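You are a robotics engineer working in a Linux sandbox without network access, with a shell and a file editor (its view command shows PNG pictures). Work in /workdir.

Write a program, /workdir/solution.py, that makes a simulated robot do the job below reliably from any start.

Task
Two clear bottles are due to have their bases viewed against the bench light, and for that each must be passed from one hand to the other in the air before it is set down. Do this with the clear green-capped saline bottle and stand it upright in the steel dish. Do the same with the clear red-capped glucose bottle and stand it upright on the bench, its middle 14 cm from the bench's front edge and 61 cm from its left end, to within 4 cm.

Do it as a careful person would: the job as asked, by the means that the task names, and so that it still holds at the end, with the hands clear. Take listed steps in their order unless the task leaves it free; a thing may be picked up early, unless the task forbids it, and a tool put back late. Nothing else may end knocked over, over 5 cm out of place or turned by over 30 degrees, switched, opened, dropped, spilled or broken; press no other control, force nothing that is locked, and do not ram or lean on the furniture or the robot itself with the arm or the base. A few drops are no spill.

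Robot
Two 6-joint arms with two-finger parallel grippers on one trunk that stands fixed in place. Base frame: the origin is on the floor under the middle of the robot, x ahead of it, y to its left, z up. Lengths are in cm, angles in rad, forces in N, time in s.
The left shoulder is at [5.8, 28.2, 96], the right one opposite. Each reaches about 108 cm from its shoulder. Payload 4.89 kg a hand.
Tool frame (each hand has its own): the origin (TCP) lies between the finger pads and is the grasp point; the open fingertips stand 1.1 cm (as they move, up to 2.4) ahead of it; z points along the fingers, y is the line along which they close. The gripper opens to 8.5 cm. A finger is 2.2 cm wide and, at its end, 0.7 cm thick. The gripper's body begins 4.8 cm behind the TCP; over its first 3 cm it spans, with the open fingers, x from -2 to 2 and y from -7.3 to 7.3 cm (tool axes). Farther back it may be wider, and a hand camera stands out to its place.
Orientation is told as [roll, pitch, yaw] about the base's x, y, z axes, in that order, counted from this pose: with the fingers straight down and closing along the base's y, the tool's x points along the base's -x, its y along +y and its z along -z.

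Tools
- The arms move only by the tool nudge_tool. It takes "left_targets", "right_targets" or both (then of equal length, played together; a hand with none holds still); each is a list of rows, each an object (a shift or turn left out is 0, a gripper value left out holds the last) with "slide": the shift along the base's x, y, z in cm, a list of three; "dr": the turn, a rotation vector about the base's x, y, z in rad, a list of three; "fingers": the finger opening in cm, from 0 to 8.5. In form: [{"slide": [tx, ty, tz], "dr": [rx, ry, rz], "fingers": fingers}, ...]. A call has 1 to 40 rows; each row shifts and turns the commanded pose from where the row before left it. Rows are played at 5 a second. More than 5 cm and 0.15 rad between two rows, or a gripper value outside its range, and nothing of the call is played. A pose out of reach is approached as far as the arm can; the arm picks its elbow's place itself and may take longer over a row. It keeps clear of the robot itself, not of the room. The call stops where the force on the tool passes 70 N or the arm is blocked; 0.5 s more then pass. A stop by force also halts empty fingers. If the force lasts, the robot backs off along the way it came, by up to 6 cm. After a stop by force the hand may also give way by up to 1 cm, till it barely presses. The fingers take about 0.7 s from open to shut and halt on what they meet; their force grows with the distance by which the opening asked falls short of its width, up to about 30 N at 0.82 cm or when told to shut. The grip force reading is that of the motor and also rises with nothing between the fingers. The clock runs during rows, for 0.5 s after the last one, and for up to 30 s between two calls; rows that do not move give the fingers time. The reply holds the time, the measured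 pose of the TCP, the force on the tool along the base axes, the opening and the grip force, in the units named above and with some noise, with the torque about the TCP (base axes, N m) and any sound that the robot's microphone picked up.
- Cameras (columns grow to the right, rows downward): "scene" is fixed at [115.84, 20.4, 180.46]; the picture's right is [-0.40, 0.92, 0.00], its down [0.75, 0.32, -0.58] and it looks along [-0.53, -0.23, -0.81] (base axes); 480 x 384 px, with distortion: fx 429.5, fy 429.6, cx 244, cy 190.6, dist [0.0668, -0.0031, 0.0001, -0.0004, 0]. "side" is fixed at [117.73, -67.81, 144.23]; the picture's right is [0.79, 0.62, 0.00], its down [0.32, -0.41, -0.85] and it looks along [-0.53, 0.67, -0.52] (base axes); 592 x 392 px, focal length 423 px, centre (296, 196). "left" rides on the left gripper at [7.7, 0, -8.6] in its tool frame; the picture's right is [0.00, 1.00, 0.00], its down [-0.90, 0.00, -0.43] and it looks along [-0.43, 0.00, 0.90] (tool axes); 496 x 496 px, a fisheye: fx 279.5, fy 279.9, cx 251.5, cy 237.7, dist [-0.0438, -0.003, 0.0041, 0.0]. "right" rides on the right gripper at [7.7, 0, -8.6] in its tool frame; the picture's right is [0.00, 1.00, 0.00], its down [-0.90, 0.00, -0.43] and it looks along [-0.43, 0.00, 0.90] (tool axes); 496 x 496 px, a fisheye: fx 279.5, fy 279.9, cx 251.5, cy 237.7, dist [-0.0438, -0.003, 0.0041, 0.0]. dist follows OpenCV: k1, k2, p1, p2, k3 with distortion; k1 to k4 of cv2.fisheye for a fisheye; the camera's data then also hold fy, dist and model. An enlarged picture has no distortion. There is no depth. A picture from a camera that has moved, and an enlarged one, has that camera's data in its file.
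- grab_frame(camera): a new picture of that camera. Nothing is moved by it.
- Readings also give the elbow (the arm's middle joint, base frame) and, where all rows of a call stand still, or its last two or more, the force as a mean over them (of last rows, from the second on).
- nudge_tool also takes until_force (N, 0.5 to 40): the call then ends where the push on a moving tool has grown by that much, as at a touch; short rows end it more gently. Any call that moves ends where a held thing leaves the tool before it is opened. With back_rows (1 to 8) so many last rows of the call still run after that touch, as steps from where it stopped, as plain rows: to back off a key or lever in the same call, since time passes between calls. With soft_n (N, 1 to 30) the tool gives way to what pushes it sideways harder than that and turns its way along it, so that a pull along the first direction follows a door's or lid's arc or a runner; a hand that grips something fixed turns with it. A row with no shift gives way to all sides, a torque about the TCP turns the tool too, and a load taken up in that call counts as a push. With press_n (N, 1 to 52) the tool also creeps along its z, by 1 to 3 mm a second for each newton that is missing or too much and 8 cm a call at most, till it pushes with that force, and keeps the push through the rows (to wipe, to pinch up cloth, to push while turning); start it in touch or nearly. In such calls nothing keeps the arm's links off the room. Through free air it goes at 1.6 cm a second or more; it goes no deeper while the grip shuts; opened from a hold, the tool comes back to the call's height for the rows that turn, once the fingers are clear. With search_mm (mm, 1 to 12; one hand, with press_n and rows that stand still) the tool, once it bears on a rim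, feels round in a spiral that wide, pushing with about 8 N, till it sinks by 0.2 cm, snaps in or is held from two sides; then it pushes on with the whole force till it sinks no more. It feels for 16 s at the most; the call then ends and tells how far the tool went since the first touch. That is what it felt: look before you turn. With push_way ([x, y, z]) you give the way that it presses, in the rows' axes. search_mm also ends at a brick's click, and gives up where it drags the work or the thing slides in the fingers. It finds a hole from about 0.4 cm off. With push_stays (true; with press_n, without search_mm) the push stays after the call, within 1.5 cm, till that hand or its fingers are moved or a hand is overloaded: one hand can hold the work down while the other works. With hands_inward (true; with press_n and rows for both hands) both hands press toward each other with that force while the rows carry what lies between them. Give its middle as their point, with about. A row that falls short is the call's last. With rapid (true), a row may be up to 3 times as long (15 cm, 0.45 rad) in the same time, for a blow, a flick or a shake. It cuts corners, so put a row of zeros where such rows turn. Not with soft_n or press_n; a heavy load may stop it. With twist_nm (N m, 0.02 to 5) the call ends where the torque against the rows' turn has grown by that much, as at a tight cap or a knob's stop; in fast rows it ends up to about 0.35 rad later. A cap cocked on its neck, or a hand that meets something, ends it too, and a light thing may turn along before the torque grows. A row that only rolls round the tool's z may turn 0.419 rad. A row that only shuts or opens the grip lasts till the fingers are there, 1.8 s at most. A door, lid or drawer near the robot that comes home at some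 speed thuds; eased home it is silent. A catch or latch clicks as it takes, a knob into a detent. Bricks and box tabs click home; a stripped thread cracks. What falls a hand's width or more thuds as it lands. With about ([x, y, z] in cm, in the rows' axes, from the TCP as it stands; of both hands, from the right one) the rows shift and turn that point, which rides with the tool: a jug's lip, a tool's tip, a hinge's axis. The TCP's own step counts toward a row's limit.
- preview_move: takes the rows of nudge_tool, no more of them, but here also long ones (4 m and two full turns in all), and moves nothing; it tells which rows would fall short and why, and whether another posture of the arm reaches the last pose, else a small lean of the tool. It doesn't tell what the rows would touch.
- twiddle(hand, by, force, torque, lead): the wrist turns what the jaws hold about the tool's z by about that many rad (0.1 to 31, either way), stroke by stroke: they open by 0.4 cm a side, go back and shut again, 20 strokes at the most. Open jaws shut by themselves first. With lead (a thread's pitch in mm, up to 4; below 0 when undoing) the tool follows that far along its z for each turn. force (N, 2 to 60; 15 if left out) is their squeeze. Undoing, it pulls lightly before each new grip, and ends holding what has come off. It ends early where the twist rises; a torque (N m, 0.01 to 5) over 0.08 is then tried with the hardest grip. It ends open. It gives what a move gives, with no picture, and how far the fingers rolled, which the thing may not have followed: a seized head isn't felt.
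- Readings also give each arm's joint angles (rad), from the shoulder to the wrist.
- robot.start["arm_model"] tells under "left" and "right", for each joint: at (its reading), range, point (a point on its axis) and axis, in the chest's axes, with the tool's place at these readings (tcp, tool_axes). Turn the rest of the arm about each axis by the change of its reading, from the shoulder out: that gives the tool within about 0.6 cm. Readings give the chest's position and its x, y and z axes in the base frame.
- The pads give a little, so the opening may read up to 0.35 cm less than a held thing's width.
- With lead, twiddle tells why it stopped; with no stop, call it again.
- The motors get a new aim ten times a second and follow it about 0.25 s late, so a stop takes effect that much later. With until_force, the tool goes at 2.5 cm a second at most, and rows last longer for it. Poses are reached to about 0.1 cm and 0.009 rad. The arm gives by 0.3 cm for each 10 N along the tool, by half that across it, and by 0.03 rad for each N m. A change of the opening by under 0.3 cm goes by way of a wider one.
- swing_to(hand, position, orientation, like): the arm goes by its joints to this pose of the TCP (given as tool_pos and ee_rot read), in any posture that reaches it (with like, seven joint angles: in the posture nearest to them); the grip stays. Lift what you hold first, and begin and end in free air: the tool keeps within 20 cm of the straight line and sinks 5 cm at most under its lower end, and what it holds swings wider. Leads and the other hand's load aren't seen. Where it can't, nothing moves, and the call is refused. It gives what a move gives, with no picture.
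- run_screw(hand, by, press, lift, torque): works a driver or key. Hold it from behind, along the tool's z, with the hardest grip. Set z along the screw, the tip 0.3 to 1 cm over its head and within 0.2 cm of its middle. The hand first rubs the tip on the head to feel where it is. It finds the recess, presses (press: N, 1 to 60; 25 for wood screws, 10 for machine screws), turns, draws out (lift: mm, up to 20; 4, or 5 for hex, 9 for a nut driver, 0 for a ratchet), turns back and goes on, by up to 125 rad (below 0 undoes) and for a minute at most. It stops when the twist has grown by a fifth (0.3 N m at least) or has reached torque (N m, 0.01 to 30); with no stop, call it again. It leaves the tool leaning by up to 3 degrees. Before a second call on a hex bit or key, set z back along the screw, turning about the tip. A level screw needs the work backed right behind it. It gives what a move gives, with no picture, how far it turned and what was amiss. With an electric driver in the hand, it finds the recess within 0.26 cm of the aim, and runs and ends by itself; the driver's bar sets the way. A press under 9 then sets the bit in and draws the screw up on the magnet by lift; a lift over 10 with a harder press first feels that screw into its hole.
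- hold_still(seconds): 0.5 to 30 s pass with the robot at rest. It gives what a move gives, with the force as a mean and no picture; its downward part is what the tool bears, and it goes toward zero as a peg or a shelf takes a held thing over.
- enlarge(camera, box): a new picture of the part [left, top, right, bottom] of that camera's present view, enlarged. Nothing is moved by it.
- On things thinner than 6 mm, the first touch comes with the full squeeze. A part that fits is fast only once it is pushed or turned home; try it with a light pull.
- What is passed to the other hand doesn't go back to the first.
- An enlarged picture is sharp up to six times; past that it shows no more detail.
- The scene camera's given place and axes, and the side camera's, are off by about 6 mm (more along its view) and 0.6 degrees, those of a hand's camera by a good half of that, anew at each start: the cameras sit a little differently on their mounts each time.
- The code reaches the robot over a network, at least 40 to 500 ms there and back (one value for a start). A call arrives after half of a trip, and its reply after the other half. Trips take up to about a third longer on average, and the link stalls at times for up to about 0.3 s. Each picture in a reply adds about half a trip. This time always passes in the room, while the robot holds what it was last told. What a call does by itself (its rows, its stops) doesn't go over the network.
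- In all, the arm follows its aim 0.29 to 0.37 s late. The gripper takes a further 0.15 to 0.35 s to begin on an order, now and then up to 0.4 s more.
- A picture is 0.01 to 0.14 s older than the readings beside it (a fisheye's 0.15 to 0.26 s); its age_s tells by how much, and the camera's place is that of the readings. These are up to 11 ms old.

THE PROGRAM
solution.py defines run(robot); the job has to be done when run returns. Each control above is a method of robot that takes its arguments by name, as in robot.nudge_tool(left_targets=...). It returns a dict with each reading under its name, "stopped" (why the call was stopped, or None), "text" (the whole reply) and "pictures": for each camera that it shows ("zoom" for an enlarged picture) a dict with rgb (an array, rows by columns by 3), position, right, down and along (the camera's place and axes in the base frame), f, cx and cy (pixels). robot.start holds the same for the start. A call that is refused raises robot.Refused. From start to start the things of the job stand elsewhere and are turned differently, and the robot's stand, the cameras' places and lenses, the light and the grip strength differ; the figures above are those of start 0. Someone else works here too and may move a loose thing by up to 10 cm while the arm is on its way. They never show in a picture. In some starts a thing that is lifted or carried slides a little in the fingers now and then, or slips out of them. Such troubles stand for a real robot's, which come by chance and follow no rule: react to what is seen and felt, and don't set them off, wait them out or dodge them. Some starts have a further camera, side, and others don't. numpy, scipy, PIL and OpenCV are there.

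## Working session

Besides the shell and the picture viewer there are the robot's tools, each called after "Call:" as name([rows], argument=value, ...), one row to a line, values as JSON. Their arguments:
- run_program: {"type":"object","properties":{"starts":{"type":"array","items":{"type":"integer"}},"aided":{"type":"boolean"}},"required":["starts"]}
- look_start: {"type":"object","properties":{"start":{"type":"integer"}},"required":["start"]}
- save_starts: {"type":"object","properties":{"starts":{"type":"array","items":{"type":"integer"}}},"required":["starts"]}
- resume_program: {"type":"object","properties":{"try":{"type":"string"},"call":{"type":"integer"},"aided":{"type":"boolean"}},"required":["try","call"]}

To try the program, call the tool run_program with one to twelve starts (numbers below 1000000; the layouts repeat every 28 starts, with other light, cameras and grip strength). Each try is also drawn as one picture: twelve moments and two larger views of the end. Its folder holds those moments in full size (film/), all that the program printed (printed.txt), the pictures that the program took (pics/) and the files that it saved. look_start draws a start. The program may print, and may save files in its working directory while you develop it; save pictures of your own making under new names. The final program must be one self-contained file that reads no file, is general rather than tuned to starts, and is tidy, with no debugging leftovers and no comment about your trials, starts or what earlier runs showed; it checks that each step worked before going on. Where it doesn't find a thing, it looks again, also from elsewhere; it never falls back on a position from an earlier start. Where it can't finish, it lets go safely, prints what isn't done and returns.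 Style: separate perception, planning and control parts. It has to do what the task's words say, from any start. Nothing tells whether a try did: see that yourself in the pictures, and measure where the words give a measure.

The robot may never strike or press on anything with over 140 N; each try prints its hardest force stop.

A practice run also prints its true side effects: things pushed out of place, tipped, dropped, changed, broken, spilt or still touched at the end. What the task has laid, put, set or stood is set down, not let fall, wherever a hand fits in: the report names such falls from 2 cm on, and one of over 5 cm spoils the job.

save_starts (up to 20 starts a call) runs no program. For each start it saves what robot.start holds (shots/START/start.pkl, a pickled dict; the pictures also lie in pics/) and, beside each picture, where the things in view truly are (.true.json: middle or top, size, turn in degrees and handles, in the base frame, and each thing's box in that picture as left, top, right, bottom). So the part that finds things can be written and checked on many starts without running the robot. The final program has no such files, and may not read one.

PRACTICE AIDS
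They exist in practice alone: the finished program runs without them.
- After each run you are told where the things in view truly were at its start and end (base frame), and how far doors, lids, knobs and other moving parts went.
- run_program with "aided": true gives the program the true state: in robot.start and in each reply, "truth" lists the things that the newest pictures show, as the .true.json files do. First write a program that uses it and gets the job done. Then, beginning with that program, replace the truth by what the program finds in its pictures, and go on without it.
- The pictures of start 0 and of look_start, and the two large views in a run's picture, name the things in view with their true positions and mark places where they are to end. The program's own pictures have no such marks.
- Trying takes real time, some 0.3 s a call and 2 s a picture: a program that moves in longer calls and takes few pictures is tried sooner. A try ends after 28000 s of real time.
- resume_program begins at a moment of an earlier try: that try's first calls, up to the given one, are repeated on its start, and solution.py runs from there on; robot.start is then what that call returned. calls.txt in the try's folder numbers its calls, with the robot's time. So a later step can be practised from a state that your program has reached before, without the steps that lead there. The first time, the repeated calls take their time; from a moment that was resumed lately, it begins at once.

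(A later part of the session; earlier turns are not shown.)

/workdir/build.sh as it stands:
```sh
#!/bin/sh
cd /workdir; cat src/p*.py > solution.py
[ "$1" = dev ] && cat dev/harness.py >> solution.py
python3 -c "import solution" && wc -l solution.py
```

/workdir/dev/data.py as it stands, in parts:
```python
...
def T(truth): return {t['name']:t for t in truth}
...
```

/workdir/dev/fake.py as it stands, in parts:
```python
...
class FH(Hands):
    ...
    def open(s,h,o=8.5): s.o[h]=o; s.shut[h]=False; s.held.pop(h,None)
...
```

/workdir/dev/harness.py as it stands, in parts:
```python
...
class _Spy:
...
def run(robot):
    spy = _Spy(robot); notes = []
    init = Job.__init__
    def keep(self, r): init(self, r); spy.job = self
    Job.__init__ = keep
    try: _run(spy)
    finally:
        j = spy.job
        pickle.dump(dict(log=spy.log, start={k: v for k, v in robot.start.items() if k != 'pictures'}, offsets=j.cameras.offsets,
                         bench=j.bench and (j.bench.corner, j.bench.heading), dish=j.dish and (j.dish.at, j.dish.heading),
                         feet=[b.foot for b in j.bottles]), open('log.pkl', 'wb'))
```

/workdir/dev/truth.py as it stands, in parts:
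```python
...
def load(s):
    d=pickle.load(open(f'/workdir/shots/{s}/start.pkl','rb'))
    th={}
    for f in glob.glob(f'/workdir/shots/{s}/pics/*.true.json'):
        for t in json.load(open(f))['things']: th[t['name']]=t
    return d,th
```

Call:
run_program(starts=[30,31,35,41,42,43,44,45,46,47,48,49], aided=true)

```text
start 30: the program ran to its end; ended at 206 s after 125 calls; force stops 0; side effects: none; picture: runs/011_start30/film.png
truly, at the start (base frame, cm): saline bottle middle [77.5, -8.9, 98.0], turned -138.0 degrees; steel dish middle [74.8, -35.0, 91.0], turned -83.0 degrees; glucose bottle middle [74.2, 10.9, 98.0], turned 25.0 degrees; steel bench top [108.5, -0.5, 90.0], turned -90.0 degrees
truly, at the end (base frame, cm): saline bottle middle [75.2, -35.2, 98.4], turned 149.0 degrees; steel dish middle [74.8, -35.0, 91.0], turned -83.0 degrees; glucose bottle middle [78.7, 29.1, 98.0], turned 87.0 degrees; steel bench top [108.5, -0.5, 90.0], turned -90.0 degrees
truly, parts that move: right bench drawer slides from 0 (shut) to 400 (open) mm: 0 at the start, 0 to 0 on the way, 0 at the end; left bench drawer slides from 0 (shut) to 400 (open) mm: 0 at the start, 0 to 0 on the way, 0 at the end; stop button slides from 0 (shut) to 5 (open) mm: -0 at the start, -0 to -0 on the way, -0 at the end
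Done: the saline bottle was passed from hand to hand and stands in the steel dish.
Done: the glucose bottle was passed from hand to hand and stands at its place on the bench.

start 31: the program ran to its end; ended at 195 s after 126 calls; force stops 0; side effects: none; picture: runs/011_start31/film.png
truly, at the start (base frame, cm): saline bottle middle [72.3, -0.6, 98.0], turned -11.0 degrees; steel dish middle [73.0, -33.0, 91.0], turned 19.0 degrees; glucose bottle middle [75.9, 21.6, 98.0], turned 79.0 degrees; steel bench top [108.5, 9.5, 90.0], turned -90.0 degrees
truly, at the end (base frame, cm): saline bottle middle [73.2, -33.2, 98.4], turned -94.0 degrees; steel dish middle [73.0, -33.0, 91.0], turned 19.0 degrees; glucose bottle middle [78.5, 38.9, 98.0], turned 143.0 degrees; steel bench top [108.5, 9.5, 90.0], turned -90.0 degrees
truly, parts that move: right bench drawer slides from 0 (shut) to 400 (open) mm: 0 at the start, 0 to 0 on the way, 0 at the end; left bench drawer slides from 0 (shut) to 400 (open) mm: 0 at the start, 0 to 0 on the way, 0 at the end; stop button slides from 0 (shut) to 5 (open) mm: -0 at the start, -0 to -0 on the way, -0 at the end; speed dial turns from 0 (shut) to 90 (open) degrees: 0 at the start, 0 to 0 on the way, 0 at the end
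Done: the saline bottle was passed from hand to hand and stands in the steel dish.
Done: the glucose bottle was passed from hand to hand and stands at its place on the bench.

start 35: the program ran to its end; ended at 158 s after 126 calls; force stops 0; side effects: none; picture: runs/011_start35/film.png
truly, at the start (base frame, cm): saline bottle middle [84.5, -5.4, 98.0], turned -16.0 degrees; steel dish middle [82.5, -33.7, 91.0], turned 12.0 degrees; glucose bottle middle [80.7, 16.6, 98.0], turned 79.0 degrees; steel bench top [113.5, 4.5, 90.0], turned -90.0 degrees
truly, at the end (base frame, cm): saline bottle middle [82.5, -34.1, 98.4], turned -94.0 degrees; steel dish middle [82.5, -33.7, 91.0], turned 12.0 degrees; glucose bottle middle [84.1, 34.2, 98.0], turned 145.0 degrees; steel bench top [113.5, 4.5, 90.0], turned -90.0 degrees; stop button middle [59.0, -63.9, 131.2], slid to -0.0 (shut 0.0, open 0.5)
truly, parts that move: stop button slides from 0 (shut) to 5 (open) mm: -0 at the start, -0 to -0 on the way, -0 at the end; right bench drawer slides from 0 (shut) to 400 (open) mm: 0 at the start, 0 to 0 on the way, 0 at the end; left bench drawer slides from 0 (shut) to 400 (open) mm: 0 at the start, 0 to 0 on the way, 0 at the end; speed dial turns from 0 (shut) to 90 (open) degrees: 0 at the start, 0 to 0 on the way, 0 at the end; stirrer plate stir dial turns from 0 (shut) to 180 (open) degrees: 0 at the start, 0 to 0 on the way, 0 at the end
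Done: the saline bottle was passed from hand to hand and stands in the steel dish.
Done: the glucose bottle was passed from hand to hand and stands at its place on the bench.

start 41: the program ran to its end; ended at 160 s after 126 calls; force stops 0; side effects: none; picture: runs/011_start41/film.png
truly, at the start (base frame, cm): saline bottle middle [81.3, -10.8, 98.0], turned 165.0 degrees; steel dish middle [79.8, -31.2, 91.0], turned -26.0 degrees; glucose bottle middle [81.4, 9.1, 98.0], turned 93.0 degrees; steel bench top [113.5, -0.5, 90.0], turned -90.0 degrees
truly, at the end (base frame, cm): saline bottle middle [80.3, -31.5, 98.4], turned 98.0 degrees; steel dish middle [79.8, -31.2, 91.0], turned -26.0 degrees; glucose bottle middle [83.6, 29.1, 98.0], turned 157.0 degrees; steel bench top [113.5, -0.5, 90.0], turned -90.0 degrees
truly, parts that move: right bench drawer slides from 0 (shut) to 400 (open) mm: 0 at the start, 0 to 0 on the way, 0 at the end; left bench drawer slides from 0 (shut) to 400 (open) mm: 0 at the start, 0 to 0 on the way, 0 at the end
Done: the saline bottle was passed from hand to hand and stands in the steel dish.
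Done: the glucose bottle was passed from hand to hand and stands at its place on the bench.

start 42: the program ran to its end; ended at 163 s after 124 calls; force stops 0; side effects: none; picture: runs/011_start42/film.png
truly, at the start (base frame, cm): saline bottle middle [79.6, -3.9, 98.0], turned 134.0 degrees; steel dish middle [75.0, -42.3, 91.0], turned 164.0 degrees; glucose bottle middle [81.2, 13.2, 98.0], turned 158.0 degrees; steel bench top [108.5, 4.5, 90.0], turned -90.0 degrees; stop button middle [54.0, -63.9, 131.2], slid to -0.0 (shut 0.0, open 0.5)
truly, at the end (base frame, cm): saline bottle middle [75.0, -42.8, 98.4], turned 40.0 degrees; steel dish middle [75.0, -42.3, 91.0], turned 164.0 degrees; glucose bottle middle [78.3, 34.1, 98.0], turned -138.0 degrees; steel bench top [108.5, 4.5, 90.0], turned -90.0 degrees
truly, parts that move: stop button slides from 0 (shut) to 5 (open) mm: -0 at the start, -0 to -0 on the way, -0 at the end; right bench drawer slides from 0 (shut) to 400 (open) mm: 0 at the start, 0 to 0 on the way, 0 at the end; left bench drawer slides from 0 (shut) to 400 (open) mm: 0 at the start, 0 to 0 on the way, 0 at the end
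Done: the saline bottle was passed from hand to hand and stands in the steel dish.
Done: the glucose bottle was passed from hand to hand and stands at its place on the bench.

start 43: the program ran to its end; ended at 181 s after 124 calls; force stops 0; side effects: none; picture: runs/011_start43/film.png
truly, at the start (base frame, cm): saline bottle middle [72.6, -6.3, 98.0], turned -140.0 degrees; steel dish middle [70.1, -26.2, 91.0], turned 2.0 degrees; glucose bottle middle [75.7, 14.0, 98.0], turned -84.0 degrees; steel bench top [103.5, 4.5, 90.0], turned -90.0 degrees
truly, at the end (base frame, cm): saline bottle middle [70.2, -26.2, 98.4], turned 162.0 degrees; steel dish middle [70.1, -26.2, 91.0], turned 2.0 degrees; glucose bottle middle [74.0, 33.9, 98.0], turned -22.0 degrees; steel bench top [103.5, 4.5, 90.0], turned -90.0 degrees; right bench drawer middle [78.6, -20.3, 77.2], slid to 0.0 (shut 0.0, open 40.0)
truly, parts that move: right bench drawer slides from 0 (shut) to 400 (open) mm: 0 at the start, 0 to 0 on the way, 0 at the end; left bench drawer slides from 0 (shut) to 400 (open) mm: 0 at the start, 0 to 0 on the way, 0 at the end; stop button slides from 0 (shut) to 5 (open) mm: -0 at the start, -0 to -0 on the way, -0 at the end
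Done: the saline bottle was passed from hand to hand and stands in the steel dish.
Done: the glucose bottle was passed from hand to hand and stands at its place on the bench.

start 44: the program ran to its end; ended at 190 s after 146 calls; force stops 0; side effects: none; picture: runs/011_start44/film.png
truly, at the start (base frame, cm): saline bottle middle [68.2, -0.7, 98.0], turned 44.0 degrees; steel dish middle [70.4, -22.3, 91.0], turned -37.0 degrees; glucose bottle middle [68.9, 18.8, 98.0], turned -128.0 degrees; steel bench top [103.5, 9.5, 90.0], turned -90.0 degrees
truly, at the end (base frame, cm): saline bottle middle [71.1, -21.6, 98.4], turned -9.0 degrees; steel dish middle [70.4, -22.3, 91.0], turned -37.0 degrees; glucose bottle middle [73.5, 38.7, 98.0], turned -67.0 degrees; steel bench top [103.5, 9.5, 90.0], turned -90.0 degrees; left bench drawer middle [78.6, 35.3, 77.2], slid to 0.0 (shut 0.0, open 40.0)
truly, parts that move: left bench drawer slides from 0 (shut) to 400 (open) mm: 0 at the start, 0 to 0 on the way, 0 at the end; right bench drawer slides from 0 (shut) to 400 (open) mm: 0 at the start, 0 to 0 on the way, 0 at the end; stop button slides from 0 (shut) to 5 (open) mm: -0 at the start, -0 to -0 on the way, -0 at the end; speed dial turns from 0 (shut) to 90 (open) degrees: 0 at the start, 0 to 0 on the way, 0 at the end
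Starting over with the saline bottle: the saline bottle slipped in or out of the left hand.
Done: the saline bottle was passed from hand to hand and stands in the steel dish.
Done: the glucose bottle was passed from hand to hand and stands at its place on the bench.

start 45: the program ran to its end; ended at 163 s after 124 calls; force stops 0; side effects: none; picture: runs/011_start45/film.png
truly, at the start (base frame, cm): saline bottle middle [83.9, -11.9, 98.0], turned 153.0 degrees; steel dish middle [81.6, -34.6, 91.0], turned 170.0 degrees; glucose bottle middle [80.5, 10.5, 98.0], turned -50.0 degrees; steel bench top [113.5, -0.5, 90.0], turned -90.0 degrees
truly, at the end (base frame, cm): saline bottle middle [81.5, -34.8, 98.4], turned 79.0 degrees; steel dish middle [81.6, -34.6, 91.0], turned 170.0 degrees; glucose bottle middle [83.5, 29.3, 98.0], turned 13.0 degrees; steel bench top [113.5, -0.5, 90.0], turned -90.0 degrees
truly, parts that move: right bench drawer slides from 0 (shut) to 400 (open) mm: 0 at the start, 0 to 0 on the way, 0 at the end; left bench drawer slides from 0 (shut) to 400 (open) mm: 0 at the start, 0 to 0 on the way, 0 at the end
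Done: the saline bottle was passed from hand to hand and stands in the steel dish.
Done: the glucose bottle was passed from hand to hand and stands at its place on the bench.

start 46: the program ran to its end; ended at 180 s after 124 calls; force stops 0; side effects: none; picture: runs/011_start46/film.png
truly, at the start (base frame, cm): saline bottle middle [82.0, 0.0, 98.0], turned -90.0 degrees; steel dish middle [81.1, -34.4, 91.0], turned 30.0 degrees; glucose bottle middle [85.1, 20.2, 98.0], turned -38.0 degrees; steel bench top [113.5, 9.5, 90.0], turned -90.0 degrees
truly, at the end (base frame, cm): saline bottle middle [81.3, -33.9, 98.4], turned -178.0 degrees; steel dish middle [81.1, -34.4, 91.0], turned 30.0 degrees; glucose bottle middle [84.1, 39.1, 98.0], turned 31.0 degrees; steel bench top [113.5, 9.5, 90.0], turned -90.0 degrees; stop button middle [59.0, -58.9, 131.2], slid to -0.0 (shut 0.0, open 0.5); main switch middle [58.5, -67.1, 131.2], turned to 90.0 degrees (shut 0.0, open 90.0)
truly, parts that move: stop button slides from 0 (shut) to 5 (open) mm: -0 at the start, -0 to -0 on the way, -0 at the end; main switch turns from 0 (shut) to 90 (open) degrees: 90 at the start, 90 to 90 on the way, 90 at the end; right bench drawer slides from 0 (shut) to 400 (open) mm: 0 at the start, 0 to 0 on the way, 0 at the end; left bench drawer slides from 0 (shut) to 400 (open) mm: 0 at the start, 0 to 0 on the way, 0 at the end; speed dial turns from 0 (shut) to 90 (open) degrees: 0 at the start, 0 to 0 on the way, 0 at the end; stirrer plate stir dial turns from 0 (shut) to 180 (open) degrees: 0 at the start, 0 to 0 on the way, 0 at the end
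Done: the saline bottle was passed from hand to hand and stands in the steel dish.
Done: the glucose bottle was passed from hand to hand and stands at its place on the bench.

start 47: the program ran to its end; ended at 200 s after 126 calls; force stops 0; side effects: none; picture: runs/011_start47/film.png
truly, at the start (base frame, cm): saline bottle middle [82.0, -10.0, 98.0], turned -90.0 degrees; steel dish middle [78.2, -29.8, 91.0], turned -162.0 degrees; glucose bottle middle [78.7, 9.5, 98.0], turned -38.0 degrees; steel bench top [113.5, -0.5, 90.0], turned -90.0 degrees
truly, at the end (base frame, cm): saline bottle middle [78.4, -30.0, 98.4], turned -159.0 degrees; steel dish middle [78.2, -29.8, 91.0], turned -162.0 degrees; glucose bottle middle [83.8, 29.1, 98.0], turned 24.0 degrees; steel bench top [113.5, -0.5, 90.0], turned -90.0 degrees
truly, parts that move: right bench drawer slides from 0 (shut) to 400 (open) mm: 0 at the start, 0 to 0 on the way, 0 at the end; left bench drawer slides from 0 (shut) to 400 (open) mm: 0 at the start, 0 to 0 on the way, 0 at the end; stop button slides from 0 (shut) to 5 (open) mm: -0 at the start, -0 to -0 on the way, -0 at the end
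Done: the saline bottle was passed from hand to hand and stands in the steel dish.
Done: the glucose bottle was passed from hand to hand and stands at its place on the bench.

start 48: the program ran to its end; ended at 193 s after 146 calls; force stops 0; side effects: none; picture: runs/011_start48/film.png
truly, at the start (base frame, cm): saline bottle middle [72.0, -10.0, 98.0], turned -90.0 degrees; steel dish middle [72.2, -31.1, 91.0], turned -5.0 degrees; glucose bottle middle [74.3, 8.3, 98.0], turned 139.0 degrees; steel bench top [103.5, -0.5, 90.0], turned -90.0 degrees
truly, at the end (base frame, cm): saline bottle middle [72.4, -30.9, 98.4], turned -149.0 degrees; steel dish middle [72.2, -31.1, 91.0], turned -5.0 degrees; glucose bottle middle [74.1, 29.4, 98.0], turned -165.0 degrees; steel bench top [103.5, -0.5, 90.0], turned -90.0 degrees; right bench drawer middle [78.6, -25.3, 77.2], slid to 0.0 (shut 0.0, open 40.0); wetted ampicillin vial middle [90.5, -18.0, 93.2], turned -100.0 degrees
truly, parts that move: right bench drawer slides from 0 (shut) to 400 (open) mm: 0 at the start, 0 to 0 on the way, 0 at the end; left bench drawer slides from 0 (shut) to 400 (open) mm: 0 at the start, 0 to 0 on the way, 0 at the end
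Starting over with the glucose bottle: the glucose bottle slipped in or out of the right hand.
Done: the saline bottle was passed from hand to hand and stands in the steel dish.
Done: the glucose bottle was passed from hand to hand and stands at its place on the bench.

start 49: the program ran to its end; ended at 224 s after 124 calls; force stops 0; side effects: none; picture: runs/011_start49/film.png
truly, at the start (base frame, cm): saline bottle middle [84.2, -6.2, 98.0], turned 153.0 degrees; steel dish middle [75.3, -43.5, 91.0], turned -13.0 degrees; glucose bottle middle [80.0, 16.3, 98.0], turned -27.0 degrees; steel bench top [108.5, 4.5, 90.0], turned -90.0 degrees
truly, at the end (base frame, cm): saline bottle middle [75.4, -43.6, 98.4], turned 50.0 degrees; steel dish middle [75.3, -43.5, 91.0], turned -13.0 degrees; glucose bottle middle [78.6, 34.1, 98.0], turned 37.0 degrees; steel bench top [108.5, 4.5, 90.0], turned -90.0 degrees
truly, parts that move: stop button slides from 0 (shut) to 5 (open) mm: -0 at the start, -0 to -0 on the way, -0 at the end; right bench drawer slides from 0 (shut) to 400 (open) mm: 0 at the start, 0 to 0 on the way, 0 at the end; left bench drawer slides from 0 (shut) to 400 (open) mm: 0 at the start, 0 to 0 on the way, 0 at the end
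Done: the saline bottle was passed from hand to hand and stands in the steel dish.
Done: the glucose bottle was passed from hand to hand and stands at its place on the bench.
```

View /workdir/runs/011_start48/film.png

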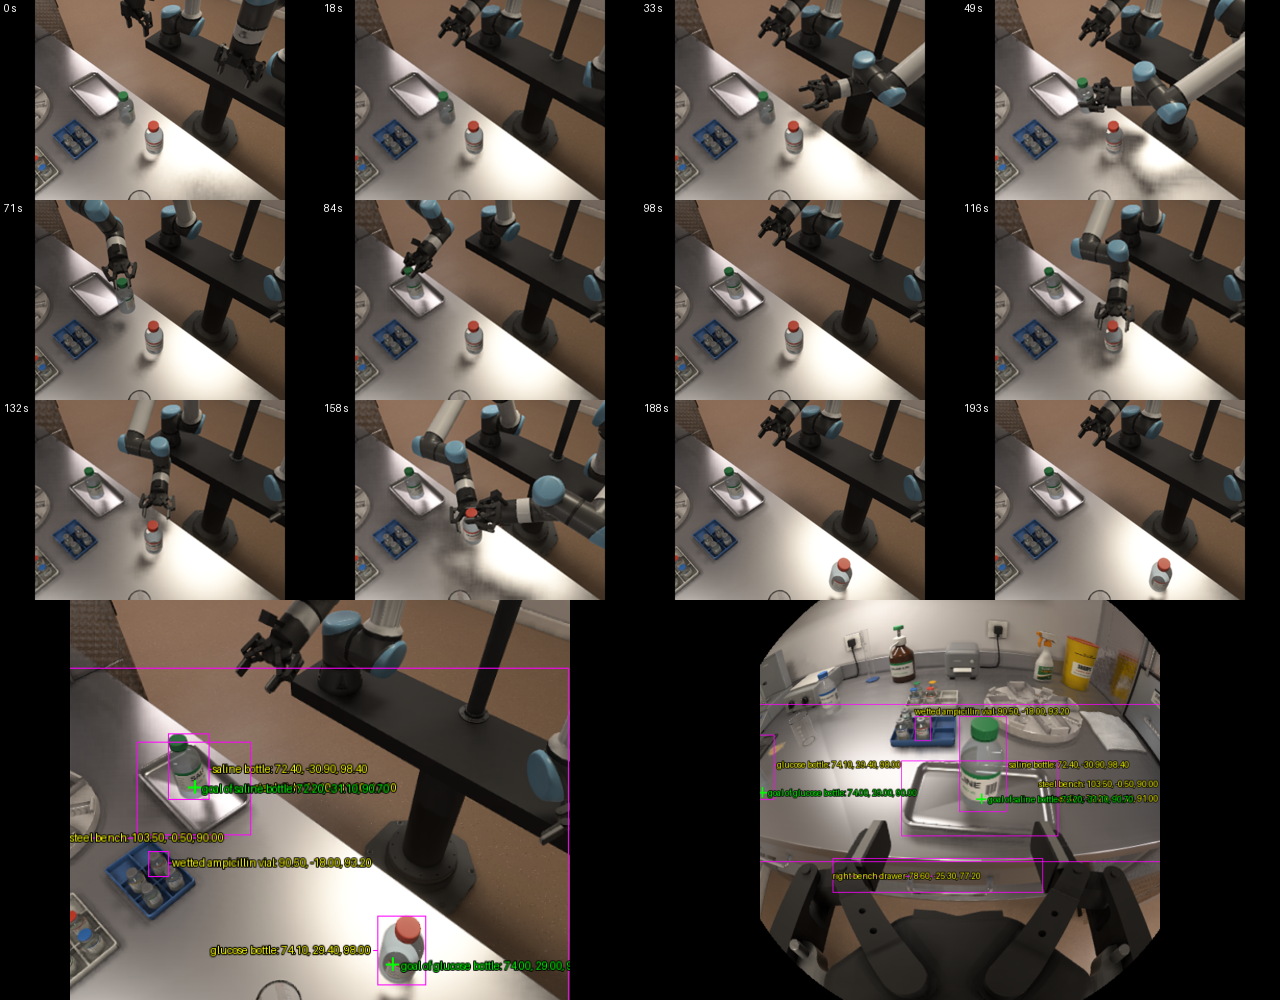

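```bash
cd /workdir; python3 dev/an.py 011 2>&1| cut -c1-170 | head -30; cat > dev/score.py <<'E'
import sys,glob,pickle,numpy as np
sys.path.insert(0,'/workdir/dev')
from data import T
np.set_printoptions(precision=1,suppress=True,linewidth=200)
for f in sorted(glob.glob(f'/workdir/runs/{sys.argv[1]}*/log.pkl')):
    L=pickle.load(open(f,'rb'));th=T(L['start'].get('truth',[]));th0=dict(th);mv={}
    for n,k,w,o in L['log']:
        for name,t in T(o.get('truth',[])).items():
            if 'centre' in t and name in th0 and name not in('saline bottle','glucose bottle') and np.linalg.norm(np.subtract(t['centre'],th0[name]['centre']))>0.5: mv[name]=np.subtract(t['centre'],th0[name]['centre'])
            th0.setdefault(name,t); th[name]=t
    b=th['steel bench']['top']
    print(f.split('/')[-2],'corner err',L['bench'][0]-[b[0]-43.5,b[1]+90.5,90],round(np.degrees(L['bench'][1]),1),'dish',L['dish'][0][:2]-th['steel dish']['centre'][:2],list(L['offsets'])[3:],mv)
E
python3 dev/score.py 011 2>&1 | head -14
```

```text
011_start30 Fmax 5
011_start31 Fmax 5
011_start35 Fmax 6
011_start41 Fmax 6
011_start42 Fmax 6
011_start43 Fmax 5
011_start44 Fmax 4 
    29 ['carry', 'move'] sal left d[-6.9 -0.   1.1] c[68.5 -0.7 98. ] tilt0
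011_start45 Fmax 6
011_start46 Fmax 6
011_start47 Fmax 5
011_start48 Fmax 5 
    82 ['carry', 'move'] glu right d[-7.   0.   0.9] c[74.4  8.1 98. ] tilt0
011_start49 Fmax 5
011_start30 corner err [ 0.1  0.1 -0. ] -0.4 dish [ 0.3 -0.1] ['side'] {'flip cap': array([0., 5., 0.])}
011_start31 corner err [-0.  0. -0.] -0.4 dish [-0.2 -0.1] ['side'] {'flip cap': array([0., 5., 0.])}
011_start35 corner err [0.  0.1 0. ] 0.0 dish [ 0.2 -0.2] ['side'] {'flip cap': array([0., 5., 0.])}
011_start41 corner err [ 0.2  0.  -0. ] -0.4 dish [ 0.4 -0.4] ['side'] {'flip cap': array([0., 5., 0.])}
011_start42 corner err [ 0.   0.1 -0.1] -0.8 dish [-0.2 -0.6] ['side'] {'flip cap': array([0., 5., 0.])}
011_start43 corner err [ 0.2  0.2 -0.1] -0.4 dish [-0.   0.3] ['side'] {'flip cap': array([0., 5., 0.])}
011_start44 corner err [ 0.1 -0.1 -0.1] -0.4 dish [0.2 0. ] ['side'] {'flip cap': array([0., 5., 0.])}
011_start45 corner err [ 0.2  0.3 -0. ] -0.4 dish [-0.5  0.1] ['side'] {'flip cap': array([0., 5., 0.])}
011_start46 corner err [0.1 0.1 0. ] 0.0 dish [0.  0.6] ['side'] {'flip cap': array([ 0., -5.,  0.])}
011_start47 corner err [ 0.   0.1 -0. ] -0.4 dish [ 0.1 -0.1] ['side'] {'flip cap': array([0., 5., 0.])}
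011_start48 corner err [-0.1  0.3 -0.1] 0.0 dish [-0.1  0.3] ['side'] {'flip cap': array([0., 5., 0.])}
011_start49 corner err [ 0.1  0.2 -0.1] -0.4 dish [ 0.2 -0. ] ['side'] {'flip cap': array([ 0., -5.,  0.])}
```

```bash
cd /workdir; python3 - <<'E'
s=open('dev/harness.py').read()
s=s.replace("    spy = _Spy(robot); notes = []\n","    spy = _Spy(robot)\n    if int(robot.start['pictures']['scene']['rgb'].sum()) % 2:\n        spy.start = {**robot.start, 'pictures': {k: v for k, v in robot.start['pictures'].items() if k != 'side'}}\n")
open('dev/harness.py','w').write(s)
s=open('dev/score.py').read()
s=s.replace("'glucose bottle') and","'glucose bottle','flip cap') and")
open('dev/score.py','w').write(s)
E
./build.sh dev
```

```text
1188 solution.py
```

Call:
run_program(starts=[50,51,52,53,54,55,56,57,60,62,64,65], aided=true)

```text
start 50: the program ran to its end; ended at 209 s after 146 calls; force stops 0; side effects: none; picture: runs/012_start50/film.png
truly, at the start (base frame, cm): saline bottle middle [69.3, -6.5, 98.0], turned 84.0 degrees; steel dish middle [69.0, -38.2, 91.0], turned -176.0 degrees; glucose bottle middle [71.6, 13.8, 98.0], turned 20.0 degrees; steel bench top [103.5, 4.5, 90.0], turned -90.0 degrees
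truly, at the end (base frame, cm): saline bottle middle [68.9, -38.4, 98.4], turned 2.0 degrees; steel dish middle [69.0, -38.2, 91.0], turned -176.0 degrees; glucose bottle middle [74.2, 33.9, 98.0], turned 81.0 degrees; steel bench top [103.5, 4.5, 90.0], turned -90.0 degrees; right bench drawer middle [78.6, -20.3, 77.2], slid to 0.0 (shut 0.0, open 40.0)
truly, parts that move: right bench drawer slides from 0 (shut) to 400 (open) mm: 0 at the start, 0 to 0 on the way, 0 at the end; left bench drawer slides from 0 (shut) to 400 (open) mm: 0 at the start, 0 to 0 on the way, 0 at the end; stop button slides from 0 (shut) to 5 (open) mm: -0 at the start, -0 to -0 on the way, -0 at the end
Starting over with the saline bottle: the saline bottle slipped in or out of the left hand.
Done: the saline bottle was passed from hand to hand and stands in the steel dish.
Done: the glucose bottle was passed from hand to hand and stands at its place on the bench.

start 51: the program ran to its end; ended at 187 s after 132 calls; force stops 0; side effects: none; picture: runs/012_start51/film.png
truly, at the start (base frame, cm): saline bottle middle [79.5, 0.7, 98.0], turned -15.0 degrees; steel dish middle [79.5, -26.7, 91.0], turned -87.0 degrees; glucose bottle middle [80.9, 20.1, 98.0], turned -163.0 degrees; steel bench top [113.5, 9.5, 90.0], turned -90.0 degrees
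truly, at the end (base frame, cm): saline bottle middle [80.1, -26.8, 98.4], turned -88.0 degrees; steel dish middle [79.5, -26.7, 91.0], turned -87.0 degrees; glucose bottle middle [83.8, 39.2, 98.0], turned -102.0 degrees; steel bench top [113.5, 9.5, 90.0], turned -90.0 degrees
truly, parts that move: right bench drawer slides from 0 (shut) to 400 (open) mm: 0 at the start, 0 to 0 on the way, 0 at the end; left bench drawer slides from 0 (shut) to 400 (open) mm: 0 at the start, 0 to 0 on the way, 0 at the end; stop button slides from 0 (shut) to 5 (open) mm: -0 at the start, -0 to -0 on the way, -0 at the end; speed dial turns from 0 (shut) to 90 (open) degrees: 0 at the start, 0 to 0 on the way, 0 at the end
Starting over with the saline bottle: the saline bottle slipped in or out of the left hand.
Done: the saline bottle was passed from hand to hand and stands in the steel dish.
Done: the glucose bottle was passed from hand to hand and stands at its place on the bench.

start 52: the program ran to its end; ended at 292 s after 214 calls; force stops 0; side effects: none; picture: runs/012_start52/film.png
truly, at the start (base frame, cm): saline bottle middle [77.1, -5.6, 98.0], turned -148.0 degrees; steel dish middle [77.9, -33.7, 91.0], turned 167.0 degrees; glucose bottle middle [80.8, 15.9, 98.0], turned -83.0 degrees; steel bench top [108.5, 4.5, 90.0], turned -90.0 degrees
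truly, at the end (base frame, cm): saline bottle middle [77.8, -33.9, 98.4], turned 138.0 degrees; steel dish middle [77.9, -33.7, 91.0], turned 167.0 degrees; glucose bottle middle [78.9, 34.1, 98.0], turned -17.0 degrees; steel bench top [108.5, 4.5, 90.0], turned -90.0 degrees
truly, parts that move: right bench drawer slides from 0 (shut) to 400 (open) mm: 0 at the start, 0 to 0 on the way, 0 at the end; left bench drawer slides from 0 (shut) to 400 (open) mm: 0 at the start, 0 to 0 on the way, 0 at the end; stop button slides from 0 (shut) to 5 (open) mm: -0 at the start, -0 to -0 on the way, -0 at the end
Starting over with the saline bottle: the saline bottle slid too far in the left hand.
Starting over with the saline bottle: the saline bottle slipped in or out of the left hand.
Starting over with the saline bottle: the saline bottle slipped in or out of the left hand.
Starting over with the saline bottle: the saline bottle slid too far in the left hand.
Starting over with the saline bottle: the saline bottle slipped in or out of the left hand.
Done: the saline bottle was passed from hand to hand and stands in the steel dish.
Done: the glucose bottle was passed from hand to hand and stands at its place on the bench.

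start 53: the program ran to its end; ended at 209 s after 174 calls; force stops 0; side effects: none; picture: runs/012_start53/film.png
truly, at the start (base frame, cm): saline bottle middle [79.6, -4.0, 98.0], turned -54.0 degrees; steel dish middle [76.2, -47.4, 91.0], turned 149.0 degrees; glucose bottle middle [79.7, 16.3, 98.0], turned -133.0 degrees; steel bench top [108.5, 4.5, 90.0], turned -90.0 degrees
truly, at the end (base frame, cm): saline bottle middle [76.1, -47.7, 98.4], turned -164.0 degrees; steel dish middle [76.2, -47.4, 91.0], turned 149.0 degrees; glucose bottle middle [78.5, 34.4, 98.0], turned -53.0 degrees; steel bench top [108.5, 4.5, 90.0], turned -90.0 degrees; stop button middle [54.0, -63.9, 131.2], slid to -0.0 (shut 0.0, open 0.5)
truly, parts that move: stop button slides from 0 (shut) to 5 (open) mm: -0 at the start, -0 to -0 on the way, -0 at the end; right bench drawer slides from 0 (shut) to 400 (open) mm: 0 at the start, 0 to 0 on the way, 0 at the end; left bench drawer slides from 0 (shut) to 400 (open) mm: 0 at the start, 0 to 0 on the way, 0 at the end; side shutter slides from 0 (shut) to 235 (open) mm: 0 at the start, 0 to 0 on the way, 0 at the end
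Starting over with the saline bottle: the right hand did not get there (stopped in row 22 (right hand): the held thing left the tool; the commanded pose is now the measured one).
Starting over with the glucose bottle: the glucose bottle slipped in or out of the right hand.
Done: the saline bottle was passed from hand to hand and stands in the steel dish.
Done: the glucose bottle was passed from hand to hand and stands at its place on the bench.

start 54: the program ran to its end; ended at 188 s after 142 calls; force stops 0; side effects: none; picture: runs/012_start54/film.png
truly, at the start (base frame, cm): saline bottle middle [79.4, -9.9, 98.0], turned 68.0 degrees; steel dish middle [74.8, -47.1, 91.0], turned 27.0 degrees; glucose bottle middle [82.9, 10.0, 98.0], turned -103.0 degrees; steel bench top [108.5, -0.5, 90.0], turned -90.0 degrees; stop button middle [54.0, -68.9, 131.2], slid to -0.0 (shut 0.0, open 0.5)
truly, at the end (base frame, cm): saline bottle middle [75.0, -46.6, 98.4], turned -18.0 degrees; steel dish middle [74.8, -47.1, 91.0], turned 27.0 degrees; glucose bottle middle [79.0, 29.3, 98.0], turned -39.0 degrees; steel bench top [108.5, -0.5, 90.0], turned -90.0 degrees
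truly, parts that move: stop button slides from 0 (shut) to 5 (open) mm: -0 at the start, -0 to -0 on the way, -0 at the end; right bench drawer slides from 0 (shut) to 400 (open) mm: 0 at the start, 0 to 0 on the way, 0 at the end; left bench drawer slides from 0 (shut) to 400 (open) mm: 0 at the start, 0 to 0 on the way, 0 at the end
Done: the saline bottle was passed from hand to hand and stands in the steel dish.
Done: the glucose bottle was passed from hand to hand and stands at its place on the bench.

start 55: the program ran to its end; ended at 231 s after 151 calls; force stops 0; side effects: none; picture: runs/012_start55/film.png
truly, at the start (base frame, cm): saline bottle middle [85.3, -5.3, 98.0], turned -38.0 degrees; steel dish middle [85.2, -28.4, 91.0], turned 178.0 degrees; glucose bottle middle [82.2, 13.6, 98.0], turned 163.0 degrees; steel bench top [113.5, 4.5, 90.0], turned -90.0 degrees
truly, at the end (base frame, cm): saline bottle middle [85.3, -28.5, 98.4], turned -109.0 degrees; steel dish middle [85.2, -28.4, 91.0], turned 178.0 degrees; glucose bottle middle [83.5, 34.0, 98.0], turned -114.0 degrees; steel bench top [113.5, 4.5, 90.0], turned -90.0 degrees
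truly, parts that move: stop button slides from 0 (shut) to 5 (open) mm: -0 at the start, -0 to -0 on the way, -0 at the end; right bench drawer slides from 0 (shut) to 400 (open) mm: 0 at the start, 0 to 0 on the way, 0 at the end; left bench drawer slides from 0 (shut) to 400 (open) mm: 0 at the start, 0 to 0 on the way, 0 at the end
Starting over with the glucose bottle: the glucose bottle slipped in or out of the right hand.
Done: the saline bottle was passed from hand to hand and stands in the steel dish.
Done: the glucose bottle was passed from hand to hand and stands at its place on the bench.

start 56: the program ran to its end; ended at 212 s after 137 calls; force stops 0; side effects: none; picture: runs/012_start56/film.png
truly, at the start (base frame, cm): saline bottle middle [75.5, -4.8, 98.0], turned 142.0 degrees; steel dish middle [79.3, -25.6, 91.0], turned -175.0 degrees; glucose bottle middle [77.6, 15.8, 98.0], turned 180.0 degrees; steel bench top [108.5, 4.5, 90.0], turned -90.0 degrees
truly, at the end (base frame, cm): saline bottle middle [79.1, -25.8, 98.4], turned 78.0 degrees; steel dish middle [79.3, -25.6, 91.0], turned -175.0 degrees; glucose bottle middle [78.9, 34.0, 98.0], turned -119.0 degrees; steel bench top [108.5, 4.5, 90.0], turned -90.0 degrees; stop button middle [54.0, -63.9, 131.2], slid to -0.0 (shut 0.0, open 0.5)
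truly, parts that move: stop button slides from 0 (shut) to 5 (open) mm: -0 at the start, -0 to -0 on the way, -0 at the end; right bench drawer slides from 0 (shut) to 400 (open) mm: 0 at the start, 0 to 0 on the way, 0 at the end; left bench drawer slides from 0 (shut) to 400 (open) mm: 0 at the start, 0 to 0 on the way, 0 at the end
Starting over with the glucose bottle: the glucose bottle slid too far in the left hand.
Done: the saline bottle was passed from hand to hand and stands in the steel dish.
Done: the glucose bottle was passed from hand to hand and stands at its place on the bench.

start 57: the program ran to its end; ended at 184 s after 124 calls; force stops 0; side effects: none; picture: runs/012_start57/film.png
truly, at the start (base frame, cm): saline bottle middle [77.9, -8.8, 98.0], turned 84.0 degrees; steel dish middle [77.0, -43.0, 91.0], turned -13.0 degrees; glucose bottle middle [80.4, 10.7, 98.0], turned -28.0 degrees; steel bench top [108.5, -0.5, 90.0], turned -90.0 degrees; stop button middle [54.0, -68.9, 131.2], slid to -0.0 (shut 0.0, open 0.5)
truly, at the end (base frame, cm): saline bottle middle [76.7, -43.3, 98.4], turned 1.0 degrees; steel dish middle [77.0, -43.0, 91.0], turned -13.0 degrees; glucose bottle middle [79.0, 29.3, 98.0], turned 34.0 degrees; steel bench top [108.5, -0.5, 90.0], turned -90.0 degrees
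truly, parts that move: stop button slides from 0 (shut) to 5 (open) mm: -0 at the start, -0 to -0 on the way, -0 at the end; left bench drawer slides from 0 (shut) to 400 (open) mm: 0 at the start, 0 to 0 on the way, 0 at the end; right bench drawer slides from 0 (shut) to 400 (open) mm: 0 at the start, 0 to 0 on the way, 0 at the end
Done: the saline bottle was passed from hand to hand and stands in the steel dish.
Done: the glucose bottle was passed from hand to hand and stands at its place on the bench.

start 60: the program ran to its end; ended at 199 s after 124 calls; force stops 0; side effects: none; picture: runs/012_start60/film.png
truly, at the start (base frame, cm): saline bottle middle [74.1, -6.4, 98.0], turned 132.0 degrees; steel dish middle [81.2, -34.2, 91.0], turned 178.0 degrees; glucose bottle middle [74.1, 13.4, 98.0], turned 125.0 degrees; steel bench top [108.5, 4.5, 90.0], turned -90.0 degrees
truly, at the end (base frame, cm): saline bottle middle [81.7, -34.4, 98.4], turned 62.0 degrees; steel dish middle [81.2, -34.2, 91.0], turned 178.0 degrees; glucose bottle middle [79.4, 34.0, 98.0], turned -172.0 degrees; steel bench top [108.5, 4.5, 90.0], turned -90.0 degrees
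truly, parts that move: right bench drawer slides from 0 (shut) to 400 (open) mm: 0 at the start, 0 to 0 on the way, 0 at the end; left bench drawer slides from 0 (shut) to 400 (open) mm: 0 at the start, 0 to 0 on the way, 0 at the end; stop button slides from 0 (shut) to 5 (open) mm: -0 at the start, -0 to -0 on the way, -0 at the end; stirrer plate stir dial turns from 0 (shut) to 180 (open) degrees: 0 at the start, 0 to 0 on the way, 0 at the end
Done: the saline bottle was passed from hand to hand and stands in the steel dish.
Done: the glucose bottle was passed from hand to hand and stands at its place on the bench.

start 62: the program ran to its end; ended at 151 s after 112 calls; force stops 0; side effects: none; picture: runs/012_start62/film.png
truly, at the start (base frame, cm): saline bottle middle [74.2, -4.5, 98.0], turned -70.0 degrees; steel dish middle [76.1, -40.3, 91.0], turned 87.0 degrees; glucose bottle middle [75.8, 16.5, 98.0], turned -40.0 degrees; steel bench top [108.5, 4.5, 90.0], turned -90.0 degrees
truly, at the end (base frame, cm): saline bottle middle [76.2, -40.4, 98.4], turned -156.0 degrees; steel dish middle [76.1, -40.3, 91.0], turned 87.0 degrees; glucose bottle middle [79.0, 34.0, 98.0], turned 22.0 degrees; steel bench top [108.5, 4.5, 90.0], turned -90.0 degrees; stop button middle [54.0, -63.9, 131.2], slid to -0.0 (shut 0.0, open 0.5)
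truly, parts that move: stop button slides from 0 (shut) to 5 (open) mm: -0 at the start, -0 to -0 on the way, -0 at the end; right bench drawer slides from 0 (shut) to 400 (open) mm: 0 at the start, 0 to 0 on the way, 0 at the end; left bench drawer slides from 0 (shut) to 400 (open) mm: 0 at the start, 0 to 0 on the way, 0 at the end; speed dial turns from 0 (shut) to 90 (open) degrees: 0 at the start, 0 to 0 on the way, 0 at the end
Done: the saline bottle was passed from hand to hand and stands in the steel dish.
Done: the glucose bottle was passed from hand to hand and stands at its place on the bench.

start 64: the program ran to its end; ended at 195 s after 112 calls; force stops 0; side effects: none; picture: runs/012_start64/film.png
truly, at the start (base frame, cm): saline bottle middle [82.7, -6.8, 98.0], turned 101.0 degrees; steel dish middle [79.8, -32.7, 91.0], turned -146.0 degrees; glucose bottle middle [83.2, 13.9, 98.0], turned 133.0 degrees; steel bench top [113.5, 4.5, 90.0], turned -90.0 degrees
truly, at the end (base frame, cm): saline bottle middle [79.2, -33.2, 98.4], turned 29.0 degrees; steel dish middle [79.8, -32.7, 91.0], turned -146.0 degrees; glucose bottle middle [83.5, 34.2, 98.0], turned -159.0 degrees; steel bench top [113.5, 4.5, 90.0], turned -90.0 degrees
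truly, parts that move: right bench drawer slides from 0 (shut) to 400 (open) mm: 0 at the start, 0 to 0 on the way, 0 at the end; left bench drawer slides from 0 (shut) to 400 (open) mm: 0 at the start, 0 to 0 on the way, 0 at the end; stop button slides from 0 (shut) to 5 (open) mm: -0 at the start, -0 to -0 on the way, -0 at the end
Done: the saline bottle was passed from hand to hand and stands in the steel dish.
Done: the glucose bottle was passed from hand to hand and stands at its place on the bench.

start 65: the program ran to its end; ended at 185 s after 112 calls; force stops 0; side effects: none; picture: runs/012_start65/film.png
truly, at the start (base frame, cm): saline bottle middle [84.0, -1.0, 98.0], turned -27.0 degrees; steel dish middle [81.2, -22.5, 91.0], turned 173.0 degrees; glucose bottle middle [84.7, 19.6, 98.0], turned -83.0 degrees; steel bench top [113.5, 9.5, 90.0], turned -90.0 degrees
truly, at the end (base frame, cm): saline bottle middle [81.3, -22.1, 98.4], turned -90.0 degrees; steel dish middle [81.2, -22.5, 91.0], turned 173.0 degrees; glucose bottle middle [83.6, 38.8, 98.0], turned -14.0 degrees; steel bench top [113.5, 9.5, 90.0], turned -90.0 degrees
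truly, parts that move: right bench drawer slides from 0 (shut) to 400 (open) mm: 0 at the start, 0 to 0 on the way, 0 at the end; left bench drawer slides from 0 (shut) to 400 (open) mm: 0 at the start, 0 to 0 on the way, 0 at the end; stop button slides from 0 (shut) to 5 (open) mm: -0 at the start, -0 to -0 on the way, -0 at the end
Done: the saline bottle was passed from hand to hand and stands in the steel dish.
Done: the glucose bottle was passed from hand to hand and stands at its place on the bench.
```

```bash
cd /workdir; python3 dev/an.py 012 2>&1| cut -c1-150 | head -50; python3 dev/score.py 012 2>&1 | head -14; python3 dev/an.py 012_start52 20 125 2>&1| grep -E "close|carry|feel|clear" | cut -c1-140 | sed 's/ g\[.*//' | head -40; python3 dev/an.py 012_start54 20 90 2>&1| cut -c1-130 | sed 's/ g\[.*//' | tail -22
```

```text
012_start50 Fmax 5 
    29 ['carry', 'move'] sal left d[-6.9  0.1  0.7] c[69.2 -6.4 98.1] tilt1
012_start51 Fmax 5 
    26 ['carry', 'move'] sal left d[-7.1  0.  -0. ] c[78.7  1.3 98. ] tilt0 
    94 ['carry', 'move'] glu right d[-0.6 -0.   0.1] c[ 81.1  20.1 104.3] tilt1
012_start52 Fmax 5 
    26 ['carry', 'move'] sal left d[-2.8  0.   0.4] c[ 76.9  -5.8 102.1] tilt0 
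    47 ['carry', 'move'] sal left d[-6.9 -0.1  1.4] c[77.7 -6.  98. ] tilt0 
    67 ['carry', 'move'] sal left d[-6.9  0.   0.8] c[77.5 -6.1 98. ] tilt0 
    87 ['carry', 'move'] sal left d[-3.3 -0.   0.2] c[ 77.4  -6.1 101.7] tilt1 
    108 ['carry', 'move'] sal left d[-7.1 -0.1  1.7] c[78.1 -6.3 98.1] tilt3
012_start53 Fmax 6 
    50 ['carry', 'move'] stopped in row 22 (right hand): the held thing left the tool; the commanded pose is now th 
    110 ['carry', 'move'] glu right d[-6.9 -0.   1. ] c[79.8 16.3 98. ] tilt0
012_start54 Fmax 5
012_start55 Fmax 6 
    86 ['carry', 'move'] glu right d[-7.4  0.   0.7] c[81.8 13.4 98. ] tilt0
012_start56 Fmax 5 
    94 ['set_down', 'feel'] glu left d[-2.   0.   0.7] c[79. 34. 98.] tilt0
012_start57 Fmax 5
012_start60 Fmax 6
012_start62 Fmax 6
012_start64 Fmax 6
012_start65 Fmax 5
012_start50 corner err [-0.  -0.  -0.1] 0.0 dish [-0.3 -0.2] ['side'] {}
012_start51 corner err [-0.1 -0.  -0.1] 0.0 dish [ 0.4 -0.1] [] {}
012_start52 corner err [ 0.  -0.1 -0. ] 0.0 dish [-0.  -0.3] [] {}
012_start53 corner err [ 0.1  0.1 -0. ] -0.4 dish [-0.4 -0.2] ['side'] {}
012_start54 corner err [ 0.  -0.  -0.1] 0.0 dish [0.4 0.3] [] {}
012_start55 corner err [-0.2  0.1 -0.1] -0.4 dish [-0.1  0.1] ['side'] {}
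012_start56 corner err [-0.2  0.1  0.1] 0.0 dish [-0.2 -0.5] [] {}
012_start57 corner err [-0.2  0.1 -0.1] 0.0 dish [-0.2 -0.2] ['side'] {}
012_start60 corner err [ 0.2  0.1 -0. ] 0.0 dish [ 0.4 -0.3] ['side'] {}
012_start62 corner err [-0.  -0.1  0. ] 0.0 dish [0.2 0. ] [] {}
012_start64 corner err [-0.   0.3 -0.1] -0.4 dish [-0.5 -0.4] [] {}
012_start65 corner err [ 0.1  0.2 -0.1] -0.4 dish [0.1 0.6] [] {}
24 grasp>close nudge t35.9 l [77.2 -5.8 96.7] F[ 0.6 -0.4 -0.3] w6.66  s[77.1 -5.7 98. ]t0
26 carry>move nudge t38.2 l [ 77.   -5.8 103.7] F[ 0.1 -0.7 -4.7] w6.59  s[ 76.9  -5.8 102.1]t0
28 put_aside>feel nudge t42.3 l [77.2 -5.8 99.7] F[ 0.7  0.8 -2.5] w6.59 stopped in row 17 (left hand): the force on the tool changed by as 
29 clear_hands>open nudge t44.0 l [77.2 -5.8 99.6] F[-0.6  0.2 -0.5] w8.5  s[77.2 -5.6 98. ]t0
45 grasp>close nudge t65.7 l [77.2 -5.8 96.8] F[-0.2 -0.1 -1.3] w6.63  s[77.1 -5.8 98. ]t0
47 carry>move nudge t69.0 l [ 77.3  -5.8 103.9] F[0.5 0.9 2.1] w4.2  s[77.7 -6.  98. ]t0
48 put_aside>feel nudge t70.2 l [ 77.3  -5.8 103.9] F[1.3 0.6 1.2] w4.2 stopped in row 3 (left hand): the force on the tool changed by as mu
49 clear_hands>open nudge t72.1 l [ 77.2  -5.9 103.8] F[ 0.7  0.2 -0.4] w8.53  s[77.7 -6.  98. ]t0
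65 grasp>close nudge t93.9 l [77.6 -6.2 97. ] F[-0.7  0.3 -0.8] w6.69  s[77.6 -6.2 98. ]t0
67 carry>move nudge t96.8 l [ 77.6  -6.2 104. ] F[-0.2  0.9  2.5] w3.99  s[77.5 -6.1 98. ]t0
68 put_aside>feel nudge t98.1 l [ 77.6  -6.1 104. ] F[0.5 0.1 1.3] w3.9 stopped in row 3 (left hand): the force on the tool changed by as mu
69 clear_hands>open nudge t100.0 l [ 77.6  -6.1 104. ] F[-0.6  0.4  0.1] w8.51  s[77.5 -6.1 98. ]t0
85 grasp>close nudge t121.3 l [77.5 -6.2 96.8] F[-0.1 -0.4 -0.6] w6.69  s[77.5 -6.2 98. ]t0
87 carry>move nudge t124.2 l [ 77.6  -6.2 103.8] F[ 0.4  0.6 -4.1] w6.65  s[ 77.4  -6.1 101.7]t1
89 put_aside>feel nudge t128.0 l [ 77.6  -6.2 100.2] F[ 0.4 -0.3 -3.3] w6.65 stopped in row 15 (left hand): the force on the tool changed by
90 clear_hands>open nudge t129.7 l [ 77.6  -6.2 100.2] F[-0.1  0.4  0.1] w8.53  s[77.5 -6.  98. ]t0
106 grasp>close nudge t151.6 l [77.5 -6.1 96.8] F[0.5 0.7 0.6] w6.66  s[77.4 -6.1 98. ]t0
108 carry>move nudge t154.5 l [ 77.5  -6.1 104.1] F[0.7 2.3 3.7] w4.05  s[78.1 -6.3 98.1]t3
109 put_aside>feel nudge t155.7 l [ 77.5  -6.  104.2] F[-0.2  0.6  1.3] w4.0 stopped in row 3 (left hand): the force on the tool changed by 
110 clear_hands>open nudge t157.6 l [ 77.4  -6.1 104.1] F[ 0.1 -0.1  0.3] w8.52  s[78.1 -6.1 98. ]t0
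38 hand_over>open nudge t55.9 l [ 79.4  -9.9 103.8] F[-0.8 -0.8  1.5] w8.53  s[ 79.5  -9.8 104.9]t1
40 draw_back>move nudge t59.0 l [ 72.3  -0.2 105.6] F[-0.2  0.5  0. ] w8.53  s[ 79.5  -9.8 104.9]t1
41 go_home>move nudge t60.3 l [ 72.3  -0.3 110.8] F[ 0.1 -0.3  0. ] w8.53  s[ 79.5  -9.8 104.9]t1
42 travel>move nudge t64.5 l [ 51.9  42.1 112. ] F[-0.6  0.4  0.5] w8.53  s[ 79.5  -9.8 104.9]t1
46 carry>move nudge t71.8 r [ 74.8 -46.5 109.6] F[-0.2 -0.8  1.1] w3.71  s[ 75.  -46.6 102.7]t0
50 set_down>feel nudge t77.1 r [ 74.8 -46.6 105.4] F[-0.4 -0.9  0.5] w3.71 stopped in row 19 (right hand): the force on the tool c
52 set_down>open nudge t79.2 r [ 74.8 -46.6 105.4] F[ 0.1  0.2 -0.3] w6.25  s[ 75.  -46.6  98.4]t0
53 draw_back>move nudge t82.1 r [ 63.2 -43.7 108.6] F[ 1.2  0.4 -0.5] w6.25  s[ 75.  -46.6  98.4]t0
54 go_home>move nudge t83.2 r [ 63.1 -43.7 111. ] F[-0.3  0.8  0.4] w6.25  s[ 75.  -46.6  98.4]t0
55 travel>move nudge t85.6 r [ 52.  -27.9 111.8] F[0.2 0.1 0.1] w6.25  s[ 75.  -46.6  98.4]t0
56 go_home>open nudge t87.7 r [ 52.  -27.9 111.8] F[ 0.7 -0.3 -0.7] w8.55  s[ 75.  -46.6  98.4]t0
63 travel>move nudge t91.8 r [ 55.9 -12.  122.2] F[ 0.1  0.6 -0.2] w8.55  s[ 75.  -46.6  98.4]t0
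67 travel>move nudge t95.5 r [ 52.1 -28.1 112. ] F[-0.6 -0.5 -1.1] w8.55  s[ 75.  -46.6  98.4]t0
68 travel>move nudge t98.3 l [ 56.1  17.9 122. ] F[-0.5 -0.4  0. ] w8.53  s[ 75.  -46.6  98.4]t0
72 travel>move nudge t102.6 l [ 52.   42.1 112. ] F[-0.3  1.6  0. ] w8.53  s[ 75.  -46.6  98.4]t0
73 travel>move nudge t104.8 r [ 56. -28. 117.] F[-0.3  0.7  0.1] w8.55  s[ 75.  -46.6  98.4]t0
77 travel>move nudge t108.3 r [ 52. -28. 112.] F[ 0.3 -0.2 -0.5] w8.55  s[ 75.  -46.6  98.4]t0
81 travel>move nudge t112.1 r [ 69.3   1.  101. ] F[-0.4  0.2 -0.8] w8.55  s[ 75.  -46.6  98.4]t0
83 pick>move nudge t114.4 r [75.5  5.2 98.8] F[ 0.2 -0.1 -1.1] w8.55  s[ 75.  -46.6  98.4]t0
85 pick>move nudge t117.2 r [82.7  9.9 96.8] F[ 0.9 -0.3  0.5] w8.55  s[ 75.  -46.6  98.4]t0
87 grasp>close nudge t119.8 r [82.7  9.9 96.8] F[-0.3 -0.3 -0.4] w6.66  s[ 75.  -46.6  98.4]t0
89 carry>move nudge t122.1 r [ 82.8   9.8 103.8] F[ 0.1 -0.1 -4.7] w6.66  s[ 75.  -46.6  98.4]t0
```

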